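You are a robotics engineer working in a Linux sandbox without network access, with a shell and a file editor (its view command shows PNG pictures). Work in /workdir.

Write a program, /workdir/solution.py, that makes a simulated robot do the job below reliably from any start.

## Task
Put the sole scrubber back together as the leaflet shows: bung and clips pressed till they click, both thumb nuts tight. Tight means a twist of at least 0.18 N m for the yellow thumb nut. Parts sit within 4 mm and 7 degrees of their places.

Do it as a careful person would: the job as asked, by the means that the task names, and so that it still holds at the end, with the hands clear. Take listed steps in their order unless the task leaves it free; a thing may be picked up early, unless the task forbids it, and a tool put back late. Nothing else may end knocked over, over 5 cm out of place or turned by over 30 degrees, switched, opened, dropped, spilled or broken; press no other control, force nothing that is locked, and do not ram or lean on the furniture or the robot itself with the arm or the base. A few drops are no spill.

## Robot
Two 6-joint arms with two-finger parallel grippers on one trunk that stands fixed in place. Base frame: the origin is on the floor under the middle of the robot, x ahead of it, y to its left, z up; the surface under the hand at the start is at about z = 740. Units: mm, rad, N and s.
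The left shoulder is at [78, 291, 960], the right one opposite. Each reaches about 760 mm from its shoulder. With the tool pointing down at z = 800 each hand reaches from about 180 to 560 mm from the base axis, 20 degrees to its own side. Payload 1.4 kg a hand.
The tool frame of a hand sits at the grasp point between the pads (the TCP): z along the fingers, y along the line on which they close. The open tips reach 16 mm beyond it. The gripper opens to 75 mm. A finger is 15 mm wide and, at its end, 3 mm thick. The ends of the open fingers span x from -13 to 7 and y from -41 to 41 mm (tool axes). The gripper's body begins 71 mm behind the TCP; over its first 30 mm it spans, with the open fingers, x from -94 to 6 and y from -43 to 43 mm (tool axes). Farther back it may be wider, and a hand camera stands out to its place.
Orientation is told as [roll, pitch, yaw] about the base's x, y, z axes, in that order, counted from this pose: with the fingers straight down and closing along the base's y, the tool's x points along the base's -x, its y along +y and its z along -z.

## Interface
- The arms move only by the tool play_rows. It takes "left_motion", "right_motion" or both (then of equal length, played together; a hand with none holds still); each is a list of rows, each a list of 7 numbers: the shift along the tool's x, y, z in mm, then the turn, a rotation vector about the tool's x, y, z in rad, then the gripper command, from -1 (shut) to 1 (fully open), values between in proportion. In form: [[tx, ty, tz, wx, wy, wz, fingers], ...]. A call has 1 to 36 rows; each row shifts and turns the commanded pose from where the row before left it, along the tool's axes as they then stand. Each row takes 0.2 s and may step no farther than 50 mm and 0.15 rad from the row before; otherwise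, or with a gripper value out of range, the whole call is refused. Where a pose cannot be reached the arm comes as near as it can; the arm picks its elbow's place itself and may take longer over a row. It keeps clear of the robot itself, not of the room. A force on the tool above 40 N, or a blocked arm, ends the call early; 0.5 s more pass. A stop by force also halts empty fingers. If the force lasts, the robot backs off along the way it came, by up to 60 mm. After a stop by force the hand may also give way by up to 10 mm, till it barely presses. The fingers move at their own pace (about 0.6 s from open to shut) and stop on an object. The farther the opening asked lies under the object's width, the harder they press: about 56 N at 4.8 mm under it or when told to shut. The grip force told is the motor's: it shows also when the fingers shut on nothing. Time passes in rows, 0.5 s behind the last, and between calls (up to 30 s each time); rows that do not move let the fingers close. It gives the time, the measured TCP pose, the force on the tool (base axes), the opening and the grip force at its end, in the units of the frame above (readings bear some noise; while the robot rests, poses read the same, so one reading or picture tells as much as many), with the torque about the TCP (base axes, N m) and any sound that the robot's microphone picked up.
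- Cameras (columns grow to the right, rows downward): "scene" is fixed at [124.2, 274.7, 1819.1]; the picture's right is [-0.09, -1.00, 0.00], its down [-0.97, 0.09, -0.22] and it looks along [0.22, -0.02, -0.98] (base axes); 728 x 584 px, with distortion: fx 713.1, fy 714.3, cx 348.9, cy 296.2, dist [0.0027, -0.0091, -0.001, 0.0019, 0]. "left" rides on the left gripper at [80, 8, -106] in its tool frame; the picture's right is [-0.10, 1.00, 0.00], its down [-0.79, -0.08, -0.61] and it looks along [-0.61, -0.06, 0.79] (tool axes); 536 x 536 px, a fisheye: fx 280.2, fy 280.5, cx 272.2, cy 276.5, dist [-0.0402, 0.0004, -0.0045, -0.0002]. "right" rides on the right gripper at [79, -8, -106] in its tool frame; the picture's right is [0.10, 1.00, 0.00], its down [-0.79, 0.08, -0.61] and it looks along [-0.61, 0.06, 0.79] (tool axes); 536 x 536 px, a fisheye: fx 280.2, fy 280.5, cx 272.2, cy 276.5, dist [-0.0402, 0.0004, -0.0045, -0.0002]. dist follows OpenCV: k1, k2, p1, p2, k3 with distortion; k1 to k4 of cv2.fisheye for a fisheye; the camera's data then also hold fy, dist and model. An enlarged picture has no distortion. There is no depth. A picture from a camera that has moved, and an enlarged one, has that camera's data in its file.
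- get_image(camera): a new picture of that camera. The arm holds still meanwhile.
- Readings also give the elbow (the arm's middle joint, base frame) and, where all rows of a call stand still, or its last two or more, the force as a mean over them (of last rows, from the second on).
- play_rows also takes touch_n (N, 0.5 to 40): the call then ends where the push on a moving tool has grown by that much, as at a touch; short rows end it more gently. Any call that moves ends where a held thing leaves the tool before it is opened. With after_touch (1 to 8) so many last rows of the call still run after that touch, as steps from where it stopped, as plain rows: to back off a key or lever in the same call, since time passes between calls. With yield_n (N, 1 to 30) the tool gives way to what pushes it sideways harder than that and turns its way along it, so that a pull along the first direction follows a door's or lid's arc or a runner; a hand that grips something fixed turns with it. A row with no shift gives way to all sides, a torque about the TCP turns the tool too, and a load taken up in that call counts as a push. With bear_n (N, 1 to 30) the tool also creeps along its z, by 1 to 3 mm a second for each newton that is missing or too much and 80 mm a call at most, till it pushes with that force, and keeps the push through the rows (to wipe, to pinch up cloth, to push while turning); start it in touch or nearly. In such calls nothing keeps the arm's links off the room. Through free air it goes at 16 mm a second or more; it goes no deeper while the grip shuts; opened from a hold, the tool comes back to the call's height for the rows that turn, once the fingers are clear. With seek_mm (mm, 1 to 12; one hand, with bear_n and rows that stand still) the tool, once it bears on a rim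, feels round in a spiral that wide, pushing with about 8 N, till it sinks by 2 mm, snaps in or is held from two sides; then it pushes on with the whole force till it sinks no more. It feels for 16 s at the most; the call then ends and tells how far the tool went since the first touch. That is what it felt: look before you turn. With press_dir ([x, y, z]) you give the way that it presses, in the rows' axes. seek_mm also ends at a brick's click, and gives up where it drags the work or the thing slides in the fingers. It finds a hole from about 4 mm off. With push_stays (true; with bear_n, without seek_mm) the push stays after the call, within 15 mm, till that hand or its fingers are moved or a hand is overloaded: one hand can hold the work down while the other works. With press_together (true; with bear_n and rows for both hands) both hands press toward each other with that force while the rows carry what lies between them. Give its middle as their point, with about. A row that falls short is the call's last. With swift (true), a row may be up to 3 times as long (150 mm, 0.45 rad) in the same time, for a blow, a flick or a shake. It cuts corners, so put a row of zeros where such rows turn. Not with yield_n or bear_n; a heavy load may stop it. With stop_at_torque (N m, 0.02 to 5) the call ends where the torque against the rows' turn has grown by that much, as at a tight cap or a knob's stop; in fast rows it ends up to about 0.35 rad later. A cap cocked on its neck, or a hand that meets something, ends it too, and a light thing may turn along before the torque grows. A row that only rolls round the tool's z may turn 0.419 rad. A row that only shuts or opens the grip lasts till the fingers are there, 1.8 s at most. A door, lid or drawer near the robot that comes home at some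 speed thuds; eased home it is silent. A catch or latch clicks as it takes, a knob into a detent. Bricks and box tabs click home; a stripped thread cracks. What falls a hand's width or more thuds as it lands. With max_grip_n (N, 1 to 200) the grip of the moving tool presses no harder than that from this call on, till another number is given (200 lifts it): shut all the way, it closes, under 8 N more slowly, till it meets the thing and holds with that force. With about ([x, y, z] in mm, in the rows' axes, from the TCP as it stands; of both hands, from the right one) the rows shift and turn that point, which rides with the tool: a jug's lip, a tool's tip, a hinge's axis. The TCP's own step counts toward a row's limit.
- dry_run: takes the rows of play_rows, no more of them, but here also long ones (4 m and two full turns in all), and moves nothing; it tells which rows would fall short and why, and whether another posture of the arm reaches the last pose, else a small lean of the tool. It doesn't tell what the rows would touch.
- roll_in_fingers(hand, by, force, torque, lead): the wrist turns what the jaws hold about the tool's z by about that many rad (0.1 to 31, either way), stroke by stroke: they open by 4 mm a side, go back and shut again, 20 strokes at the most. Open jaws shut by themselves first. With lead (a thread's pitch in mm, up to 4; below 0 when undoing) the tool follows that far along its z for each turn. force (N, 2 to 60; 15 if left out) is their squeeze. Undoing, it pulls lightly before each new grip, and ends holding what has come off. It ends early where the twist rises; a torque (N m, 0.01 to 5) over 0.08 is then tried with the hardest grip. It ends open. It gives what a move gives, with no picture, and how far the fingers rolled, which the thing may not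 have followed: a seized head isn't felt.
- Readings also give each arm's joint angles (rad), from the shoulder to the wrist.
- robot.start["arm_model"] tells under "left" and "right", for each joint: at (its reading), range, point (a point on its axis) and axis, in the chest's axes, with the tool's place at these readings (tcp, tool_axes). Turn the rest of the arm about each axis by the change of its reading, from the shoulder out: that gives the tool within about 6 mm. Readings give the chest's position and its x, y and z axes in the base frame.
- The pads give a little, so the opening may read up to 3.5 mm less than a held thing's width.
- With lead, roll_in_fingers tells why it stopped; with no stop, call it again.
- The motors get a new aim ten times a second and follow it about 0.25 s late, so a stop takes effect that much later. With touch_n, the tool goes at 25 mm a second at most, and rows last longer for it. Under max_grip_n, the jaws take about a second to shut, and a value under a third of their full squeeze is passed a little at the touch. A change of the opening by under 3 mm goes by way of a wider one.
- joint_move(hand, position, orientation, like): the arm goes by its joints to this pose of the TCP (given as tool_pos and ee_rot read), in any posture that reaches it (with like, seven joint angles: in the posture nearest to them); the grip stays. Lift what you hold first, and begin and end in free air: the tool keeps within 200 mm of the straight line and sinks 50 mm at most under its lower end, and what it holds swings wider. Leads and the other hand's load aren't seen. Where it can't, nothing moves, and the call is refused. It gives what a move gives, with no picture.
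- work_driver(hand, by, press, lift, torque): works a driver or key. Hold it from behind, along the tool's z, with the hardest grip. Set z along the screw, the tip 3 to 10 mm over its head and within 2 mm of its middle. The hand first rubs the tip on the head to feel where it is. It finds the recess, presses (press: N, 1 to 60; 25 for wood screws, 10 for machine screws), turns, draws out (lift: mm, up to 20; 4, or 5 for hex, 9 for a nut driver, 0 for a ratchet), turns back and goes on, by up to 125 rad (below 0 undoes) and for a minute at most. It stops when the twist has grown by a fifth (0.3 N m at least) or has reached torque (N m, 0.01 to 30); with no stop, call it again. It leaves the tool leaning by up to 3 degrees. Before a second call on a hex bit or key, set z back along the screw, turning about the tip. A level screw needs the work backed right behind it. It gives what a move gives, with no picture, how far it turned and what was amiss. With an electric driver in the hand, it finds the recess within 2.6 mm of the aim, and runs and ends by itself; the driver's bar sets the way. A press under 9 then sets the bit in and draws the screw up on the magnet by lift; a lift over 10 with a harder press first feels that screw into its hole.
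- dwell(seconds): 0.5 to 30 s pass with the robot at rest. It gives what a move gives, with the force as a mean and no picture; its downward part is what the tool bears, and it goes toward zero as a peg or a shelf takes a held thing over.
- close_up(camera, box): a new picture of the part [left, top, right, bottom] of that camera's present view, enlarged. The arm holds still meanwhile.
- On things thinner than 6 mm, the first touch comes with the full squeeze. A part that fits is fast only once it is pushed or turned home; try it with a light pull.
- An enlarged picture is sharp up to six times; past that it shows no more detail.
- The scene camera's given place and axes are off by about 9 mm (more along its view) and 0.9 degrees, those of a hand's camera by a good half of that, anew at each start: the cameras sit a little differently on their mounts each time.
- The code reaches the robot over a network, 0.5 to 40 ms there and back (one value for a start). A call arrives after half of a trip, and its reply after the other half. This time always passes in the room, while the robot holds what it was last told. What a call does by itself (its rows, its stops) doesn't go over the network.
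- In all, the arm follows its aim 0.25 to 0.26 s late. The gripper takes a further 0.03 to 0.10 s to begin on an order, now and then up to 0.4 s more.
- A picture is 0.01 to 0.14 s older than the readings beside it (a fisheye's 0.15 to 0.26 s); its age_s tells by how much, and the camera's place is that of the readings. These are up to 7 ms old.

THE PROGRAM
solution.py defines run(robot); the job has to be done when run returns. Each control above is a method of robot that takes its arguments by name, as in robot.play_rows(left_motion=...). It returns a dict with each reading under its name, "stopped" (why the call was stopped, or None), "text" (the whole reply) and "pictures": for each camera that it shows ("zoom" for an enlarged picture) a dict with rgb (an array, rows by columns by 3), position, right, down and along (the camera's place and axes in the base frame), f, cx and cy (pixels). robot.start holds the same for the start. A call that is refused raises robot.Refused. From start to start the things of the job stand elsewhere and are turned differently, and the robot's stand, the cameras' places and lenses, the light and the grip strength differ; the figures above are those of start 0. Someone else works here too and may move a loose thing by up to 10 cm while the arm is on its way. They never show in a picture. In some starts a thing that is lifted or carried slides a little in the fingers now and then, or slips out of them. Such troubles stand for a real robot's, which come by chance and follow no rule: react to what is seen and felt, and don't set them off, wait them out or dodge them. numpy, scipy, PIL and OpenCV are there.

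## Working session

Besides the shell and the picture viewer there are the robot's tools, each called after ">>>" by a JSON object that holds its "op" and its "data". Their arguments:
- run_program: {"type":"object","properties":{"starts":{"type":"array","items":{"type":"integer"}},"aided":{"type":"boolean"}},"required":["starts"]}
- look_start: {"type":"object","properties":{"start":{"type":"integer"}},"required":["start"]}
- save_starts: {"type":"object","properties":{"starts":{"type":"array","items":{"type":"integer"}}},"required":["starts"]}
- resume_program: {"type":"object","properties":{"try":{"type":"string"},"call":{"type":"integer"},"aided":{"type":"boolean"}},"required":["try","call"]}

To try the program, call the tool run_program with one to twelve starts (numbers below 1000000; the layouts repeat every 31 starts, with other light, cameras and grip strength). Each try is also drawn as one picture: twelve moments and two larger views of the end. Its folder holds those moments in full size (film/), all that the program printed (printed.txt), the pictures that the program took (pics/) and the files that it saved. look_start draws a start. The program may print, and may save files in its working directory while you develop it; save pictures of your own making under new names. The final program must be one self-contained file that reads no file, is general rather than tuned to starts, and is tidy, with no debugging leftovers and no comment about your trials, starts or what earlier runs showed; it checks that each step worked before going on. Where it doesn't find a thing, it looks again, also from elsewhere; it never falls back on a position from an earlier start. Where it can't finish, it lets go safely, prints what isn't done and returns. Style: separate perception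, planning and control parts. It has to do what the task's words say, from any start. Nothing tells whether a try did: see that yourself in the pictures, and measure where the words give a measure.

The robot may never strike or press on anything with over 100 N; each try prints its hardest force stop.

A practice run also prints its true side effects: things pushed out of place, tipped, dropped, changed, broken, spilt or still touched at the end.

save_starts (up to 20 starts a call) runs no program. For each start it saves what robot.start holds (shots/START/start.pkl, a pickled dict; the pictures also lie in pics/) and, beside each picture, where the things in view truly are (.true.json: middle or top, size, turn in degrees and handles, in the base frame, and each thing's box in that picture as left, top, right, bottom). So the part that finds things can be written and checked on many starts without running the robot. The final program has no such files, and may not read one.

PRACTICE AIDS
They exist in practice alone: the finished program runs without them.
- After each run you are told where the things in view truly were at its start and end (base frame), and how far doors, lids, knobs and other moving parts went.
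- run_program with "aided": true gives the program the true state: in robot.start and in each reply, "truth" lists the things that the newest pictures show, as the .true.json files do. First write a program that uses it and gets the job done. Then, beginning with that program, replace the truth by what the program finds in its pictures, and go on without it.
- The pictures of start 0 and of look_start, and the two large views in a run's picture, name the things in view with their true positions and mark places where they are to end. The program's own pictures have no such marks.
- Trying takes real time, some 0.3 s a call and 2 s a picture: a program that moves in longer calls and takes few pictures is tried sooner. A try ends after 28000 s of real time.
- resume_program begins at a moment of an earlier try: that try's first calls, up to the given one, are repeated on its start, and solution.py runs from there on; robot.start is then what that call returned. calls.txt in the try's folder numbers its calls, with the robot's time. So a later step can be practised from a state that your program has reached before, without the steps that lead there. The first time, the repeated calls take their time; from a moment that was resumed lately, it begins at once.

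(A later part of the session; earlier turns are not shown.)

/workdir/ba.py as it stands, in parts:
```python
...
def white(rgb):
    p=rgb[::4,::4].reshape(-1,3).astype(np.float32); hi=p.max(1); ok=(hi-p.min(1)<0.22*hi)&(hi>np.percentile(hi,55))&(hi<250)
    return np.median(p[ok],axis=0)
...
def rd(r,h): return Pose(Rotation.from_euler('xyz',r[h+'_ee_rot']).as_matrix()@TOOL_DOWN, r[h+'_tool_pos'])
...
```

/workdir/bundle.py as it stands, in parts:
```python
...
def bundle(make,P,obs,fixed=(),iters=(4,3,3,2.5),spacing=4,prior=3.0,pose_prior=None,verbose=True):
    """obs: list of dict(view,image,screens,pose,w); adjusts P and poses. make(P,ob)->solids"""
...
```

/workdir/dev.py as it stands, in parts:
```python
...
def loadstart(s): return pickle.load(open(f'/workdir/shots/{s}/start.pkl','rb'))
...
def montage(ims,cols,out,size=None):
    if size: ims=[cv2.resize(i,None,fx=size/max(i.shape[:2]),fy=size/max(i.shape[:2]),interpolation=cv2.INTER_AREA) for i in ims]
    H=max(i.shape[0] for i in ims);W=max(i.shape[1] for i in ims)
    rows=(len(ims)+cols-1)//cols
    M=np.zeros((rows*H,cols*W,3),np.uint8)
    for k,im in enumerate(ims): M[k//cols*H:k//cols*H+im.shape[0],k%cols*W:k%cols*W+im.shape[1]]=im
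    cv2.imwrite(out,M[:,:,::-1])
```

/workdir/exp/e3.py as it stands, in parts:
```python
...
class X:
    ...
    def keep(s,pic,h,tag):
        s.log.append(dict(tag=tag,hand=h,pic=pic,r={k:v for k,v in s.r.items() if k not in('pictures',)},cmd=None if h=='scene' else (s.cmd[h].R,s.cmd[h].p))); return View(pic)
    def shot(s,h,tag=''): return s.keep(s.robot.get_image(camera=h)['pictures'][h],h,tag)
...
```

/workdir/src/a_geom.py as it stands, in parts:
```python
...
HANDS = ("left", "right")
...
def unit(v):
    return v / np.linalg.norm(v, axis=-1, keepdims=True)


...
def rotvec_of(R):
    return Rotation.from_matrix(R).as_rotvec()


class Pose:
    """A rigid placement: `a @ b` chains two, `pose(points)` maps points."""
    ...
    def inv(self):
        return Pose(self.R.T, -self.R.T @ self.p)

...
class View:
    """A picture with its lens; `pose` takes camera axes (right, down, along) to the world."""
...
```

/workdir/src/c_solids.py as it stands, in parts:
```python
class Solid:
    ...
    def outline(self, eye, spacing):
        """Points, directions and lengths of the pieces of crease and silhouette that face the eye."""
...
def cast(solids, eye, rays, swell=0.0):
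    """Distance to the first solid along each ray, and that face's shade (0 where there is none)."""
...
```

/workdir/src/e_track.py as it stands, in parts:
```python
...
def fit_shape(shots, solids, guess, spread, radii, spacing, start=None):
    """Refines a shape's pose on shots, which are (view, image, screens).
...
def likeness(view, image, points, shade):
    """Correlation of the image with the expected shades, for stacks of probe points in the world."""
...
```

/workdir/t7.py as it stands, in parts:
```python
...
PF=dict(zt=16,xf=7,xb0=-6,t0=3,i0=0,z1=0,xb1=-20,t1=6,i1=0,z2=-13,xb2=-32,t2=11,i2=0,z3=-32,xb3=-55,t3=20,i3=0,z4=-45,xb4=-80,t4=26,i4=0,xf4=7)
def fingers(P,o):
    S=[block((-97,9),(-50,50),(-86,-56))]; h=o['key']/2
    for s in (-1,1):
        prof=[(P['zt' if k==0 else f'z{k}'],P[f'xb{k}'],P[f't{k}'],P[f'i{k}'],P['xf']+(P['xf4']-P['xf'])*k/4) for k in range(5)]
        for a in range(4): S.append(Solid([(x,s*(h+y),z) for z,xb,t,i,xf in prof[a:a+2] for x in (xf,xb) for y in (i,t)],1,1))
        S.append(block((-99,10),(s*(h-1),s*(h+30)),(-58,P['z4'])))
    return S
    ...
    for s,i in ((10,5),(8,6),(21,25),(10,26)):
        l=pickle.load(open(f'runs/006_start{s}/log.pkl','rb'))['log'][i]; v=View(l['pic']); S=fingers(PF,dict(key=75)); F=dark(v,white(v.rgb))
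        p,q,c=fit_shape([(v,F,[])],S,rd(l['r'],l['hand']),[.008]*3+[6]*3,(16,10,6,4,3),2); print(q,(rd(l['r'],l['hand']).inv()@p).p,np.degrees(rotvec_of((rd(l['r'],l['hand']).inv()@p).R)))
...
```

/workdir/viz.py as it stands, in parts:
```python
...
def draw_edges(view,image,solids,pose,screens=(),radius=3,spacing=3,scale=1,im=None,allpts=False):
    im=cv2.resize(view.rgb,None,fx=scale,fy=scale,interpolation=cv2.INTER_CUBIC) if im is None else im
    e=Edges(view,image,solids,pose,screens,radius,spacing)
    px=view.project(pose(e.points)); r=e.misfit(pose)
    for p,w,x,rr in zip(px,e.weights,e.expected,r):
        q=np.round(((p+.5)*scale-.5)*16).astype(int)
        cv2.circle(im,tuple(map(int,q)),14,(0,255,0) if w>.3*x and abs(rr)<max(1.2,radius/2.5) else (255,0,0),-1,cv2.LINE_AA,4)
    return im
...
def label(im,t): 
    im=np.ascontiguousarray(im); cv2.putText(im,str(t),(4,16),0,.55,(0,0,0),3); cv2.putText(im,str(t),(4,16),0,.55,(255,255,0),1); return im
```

View /workdir/tmp/a.png

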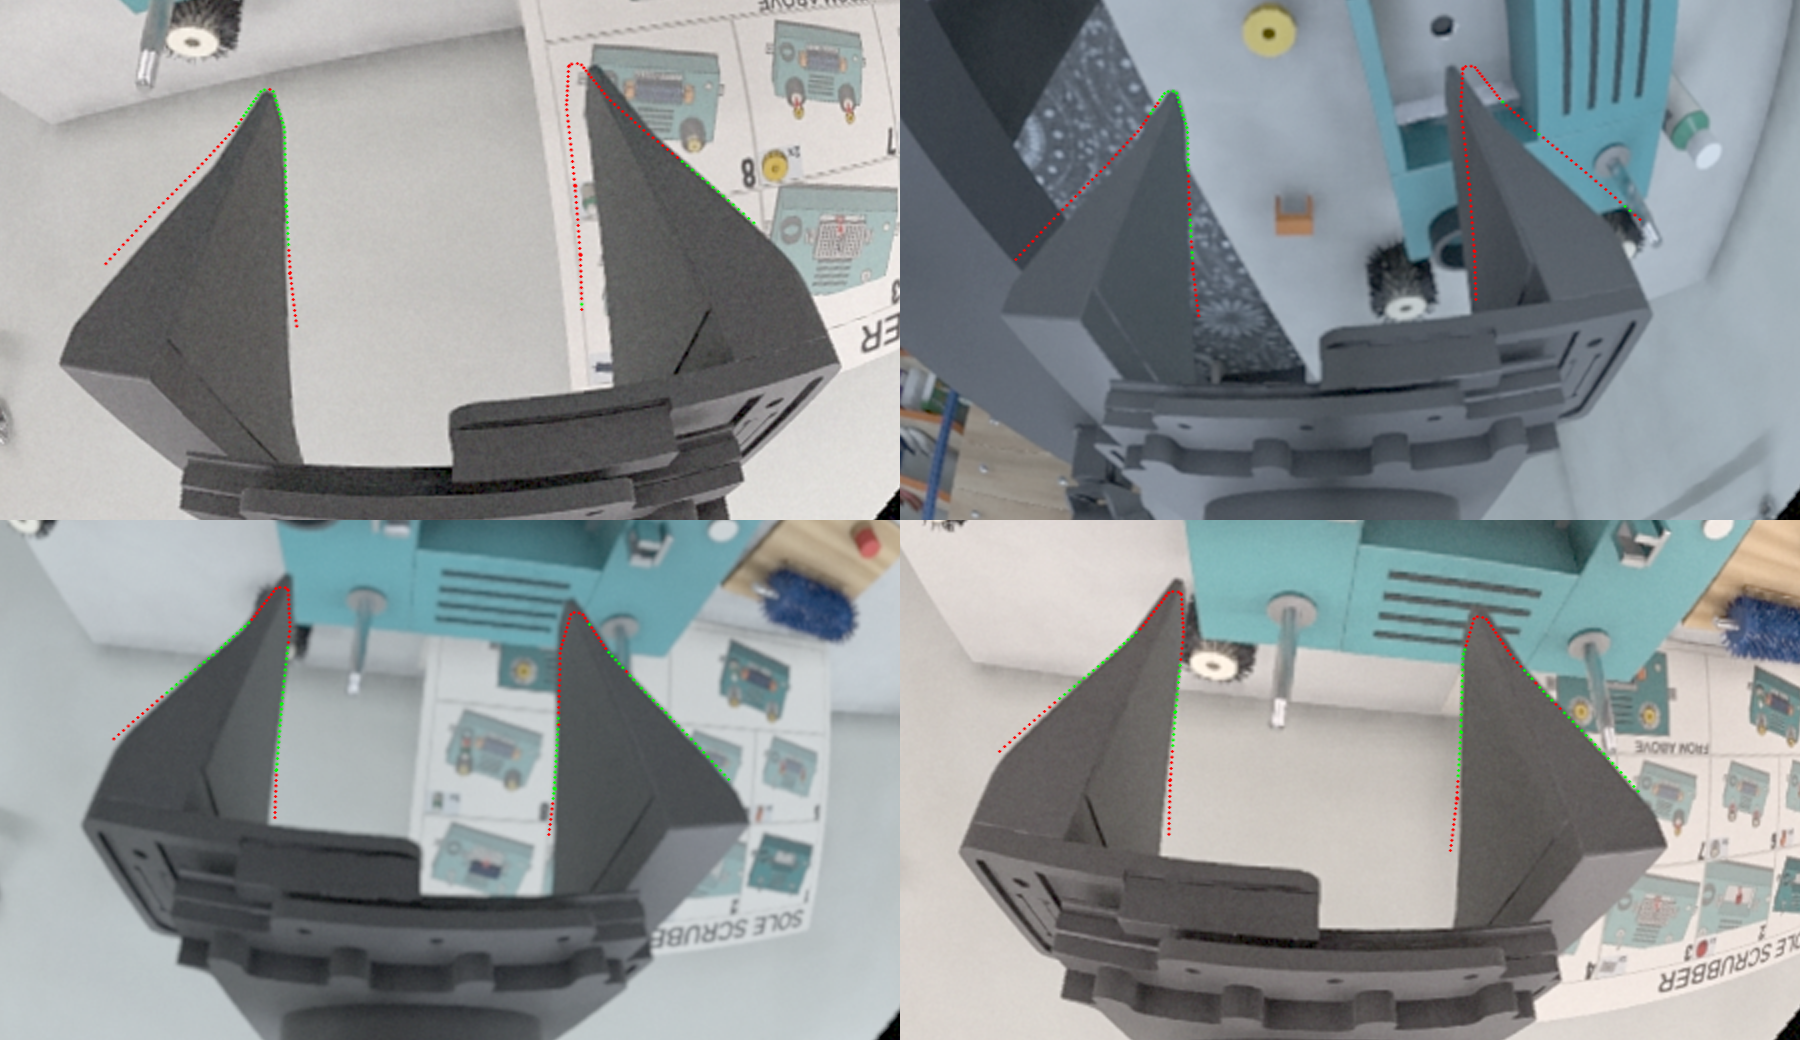

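```bash
cd /workdir; cat > t8.py <<'E'
from t7 import *
PF.update(i1=.5,i2=1,i3=2,i4=3,t1=5.5,t2=9.5,t3=18,t4=25)
def dk(g): return 1-np.clip(g,0,.75)/.75
items=[]
for s in (4,8,10,21):
    L=pickle.load(open(f'runs/006_start{s}/log.pkl','rb'))['log']
    for h in HANDS:
        ls=[l for l in L if l['hand']==h]; v=View(ls[0]['pic'])
        g=np.percentile([l['pic']['rgb'].astype(np.float32).mean(2)/white(l['pic']['rgb']).mean() for l in ls],80,axis=0)
        v.pose=rd(ls[0]['r'],h).inv()@v.pose; v.rgb=np.repeat(np.clip(g*200,0,255).astype(np.uint8)[...,None],3,2); items.append((v,dk(g),f'{s}{h[0]}max'))
for s in range(31):
    d=loadstart(s)
    for h in HANDS:
        v=View(d['pictures'][h]); v.pose=rd(d,h).inv()@v.pose; items.append((v,dk(v.rgb.astype(np.float32).mean(2)/white(v.rgb).mean()),f'{s}{h[0]}'))
def locate(v,F,S):
    eye=v.pose.p; P=np.vstack([s.outline(eye,3)[0] for s in S if s.top==1]); rng=np.random.default_rng(0)
    aims=P[rng.integers(len(P),size=900)]+rng.normal(0,4,(900,3)); rays=unit(aims-eye); reach,shade=cast(S,eye,rays); ok=np.isfinite(shade)
    pts=(eye+rays*np.where(np.isfinite(reach),reach,np.linalg.norm(aims-eye,axis=1))[:,None])[ok]
    t=np.arange(-18,19,2.); u=np.arange(-9,10,1.5); sh=np.stack(np.meshgrid(u,u,t),-1).reshape(-1,3)@v.pose.R.T
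    sc=likeness(v,cv2.GaussianBlur(F,(0,0),1),pts+sh[:,None],shade[ok]); return Pose(None,sh[sc.argmax()]),sc.max()
P=dict(PF)
for it in range(3):
    S=fingers(P,dict(key=75)); obs=[]
    for v,F,n in items:
        g,sc=locate(v,F,S); p,q,c=fit_shape([(v,F,[])],S,Pose(),[.008]*3+[7]*3,(6,4,3,3),1.5,start=g)
        if sc>.6 and q>(.3,.5,.7)[it]: obs.append(dict(view=v,image=F,screens=[],pose=p,key=75,n=n,q=q,prior=[3e3]*3+[1e-3]*3,w=3 if 'max' in n else 1))
    print(len(obs),np.mean([o['q'] for o in obs]))
    P=bundle(fingers,P,obs,fixed=('zt','z1','z2','z3','z4','xf','xf4','i0','xb0','xb1','xb2','xb3','xb4'),iters=(4,3,3),spacing=1.5,verbose=False,prior=1)
    M=np.array([np.r_[np.degrees(rotvec_of(o['pose'].R)),o['pose'].p] for o in obs]); print('mean',M.mean(0),'sd',M.std(0))
for o in obs[:8]: print(o['n'],round(o['q'],2),o['pose'].inv()(o['view'].pose.p)-o['view'].pose.p,(o['pose'].inv()(o['view'].pose.p)-o['view'].pose.p)@o['view'].pose.R,np.degrees(rotvec_of(o['pose'].R)))
S=fingers(P,dict(key=75)); pickle.dump(P,open('tmp/PF.pkl','wb'))
montage([label(draw_edges(o['view'],o['image'],S,o['pose'],scale=2,spacing=1.5)[420:840,120:1020],o['n']) for o in (obs[2],obs[3],obs[4],obs[20])],2,'tmp/a.png')
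E
python3 t8.py
```

```text
67 0.7144765547764261
t0=2.07(0.24), t1=4.97(0.12), i1=0.49(0.15), t2=7.43(0.18), i2=1.34(0.08), t3=15.42(0.16), i3=3.43(0.14), t4=20.75(0.20), i4=5.55(0.23)
mean [ 0.16 -0.25  0.12  0.71 -0.61 -1.  ] sd [0.39 0.36 0.48 5.25 2.92 5.26]
66 0.8571079660520434
t0=4.00(0.30), t1=3.85(0.10), i1=0.61(0.32), t2=7.90(0.23), i2=0.98(0.07), t3=15.12(0.15), i3=4.82(0.16), t4=20.80(0.22), i4=5.36(0.27)
mean [ 0.15 -0.51  0.12  0.64 -0.65 -1.05] sd [0.38 0.41 0.47 5.28 2.95 5.24]
53 0.8343144716840668
t0=5.13(0.27), t1=2.89(0.11), i1=0.79(0.32), t2=7.74(0.22), i2=1.04(0.05), t3=14.93(0.15), i3=5.02(0.15), t4=20.53(0.23), i4=3.51(0.29)
mean [ 0.07 -0.53  0.07  0.94 -0.58 -1.46] sd [0.31 0.34 0.4  5.15 2.89 5.36]
4lmax 0.94 [ 1.62 -3.13 -5.51] [-3.28  2.35 -5.16] [-0.18 -0.26  0.41]
4rmax 0.9 [ 0.03  2.55 -1.41] [ 2.54  1.04 -0.98] [ 0.07 -0.62  0.08]
8lmax 0.9 [ 4.98  2.25 -8.94] [  1.75   1.37 -10.24] [ 0.76 -1.08  0.13]
8rmax 0.93 [-9.16 -0.05  6.17] [-0.94  3.43 10.46] [-0.08 -0.7  -0.11]
10lmax 0.9 [-5.93 -2.87 11.31] [-2.25 -2.03 12.74] [ 0.11 -0.6   0.26]
10rmax 0.94 [-1.41  0.84  0.81] [0.7  0.67 1.55] [-0.04 -0.46 -0.44]
21lmax 0.92 [ 2.91 -3.09 -5.54] [-3.37  1.34 -5.97] [ 0.05 -0.74  0.23]
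21rmax 0.94 [ 0.89 -0.95 -6.4 ] [-0.85  3.14 -5.66] [ 0.05 -0.69  0.04]
```

View /workdir/tmp/a.png

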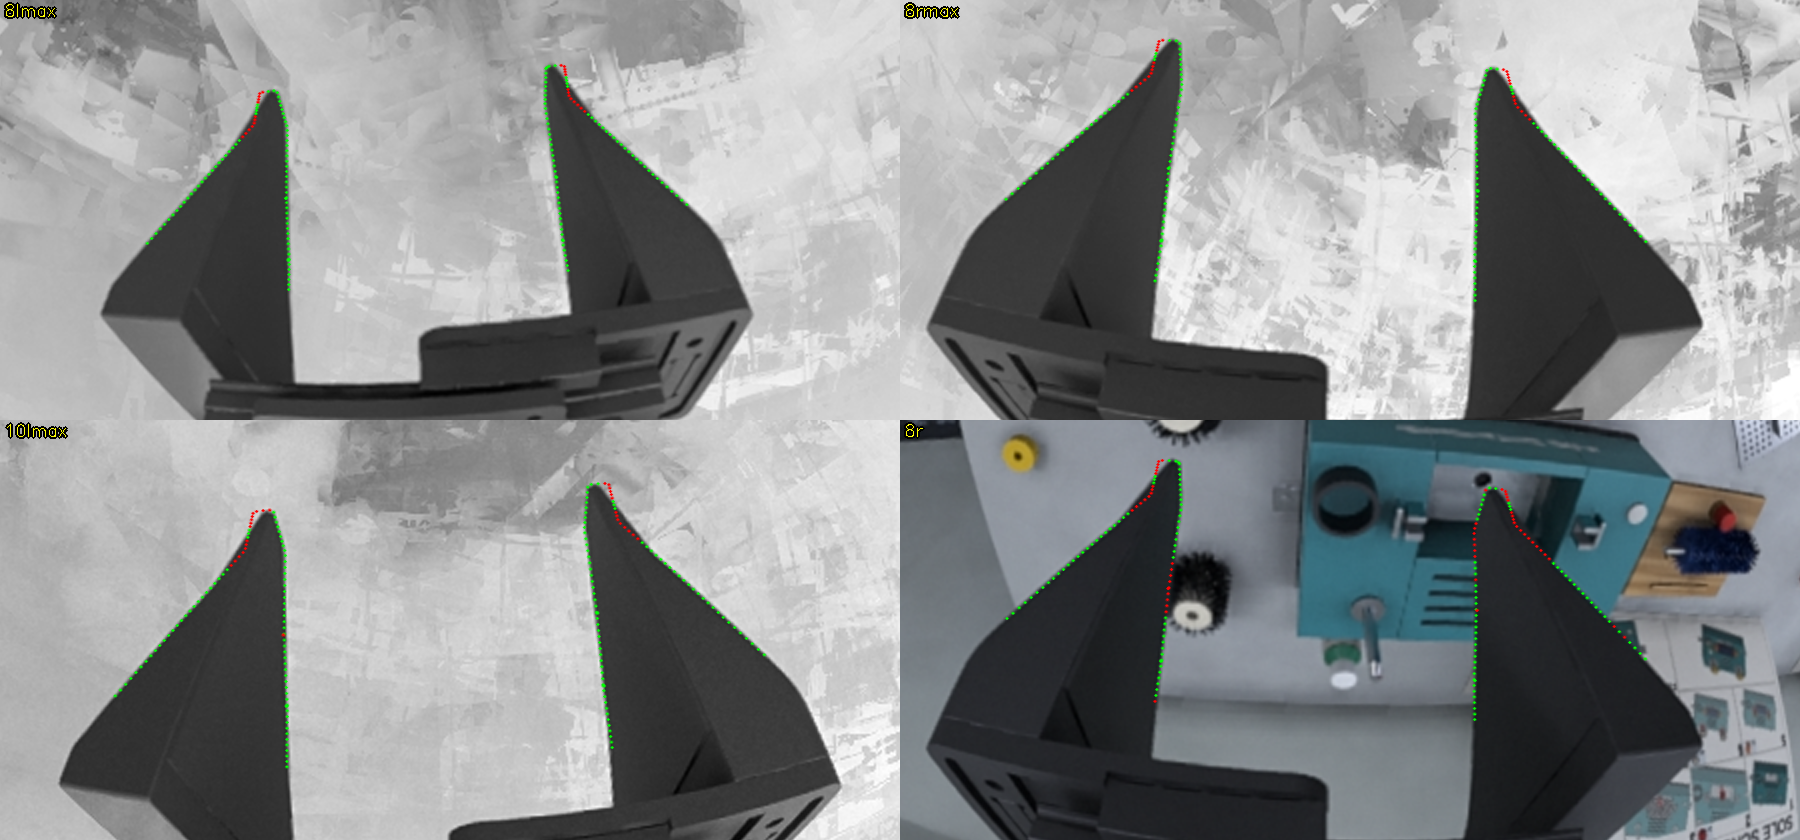

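```bash
cd /workdir && ls && wc -l src/*.py *.py exp/*.py && nproc && free -g
```

```text
ba.py
build.py
bundle.py
dev.py
exp
mont.py
pics
runs
shots
solution.py
src
start0
t1.py
t2.py
t3.py
t4.py
t5.py
t6.py
t7.py
t8.py
tmp
viz.py
  147 src/a_geom.py
   64 src/b_arm.py
   76 src/c_solids.py
  161 src/e_track.py
   48 ba.py
    5 build.py
   35 bundle.py
   20 dev.py
   13 mont.py
  492 solution.py
   23 t1.py
   13 t2.py
   14 t3.py
   30 t4.py
    9 t5.py
   42 t6.py
   19 t7.py
   32 t8.py
   20 viz.py
   23 exp/common.py
   49 exp/e1.py
   53 exp/e2.py
   44 exp/e3.py
 1432 total
2
               total        used        free      shared  buff/cache   available
Mem:               3           0           3           0           0           3
Swap:              0           0           0
```

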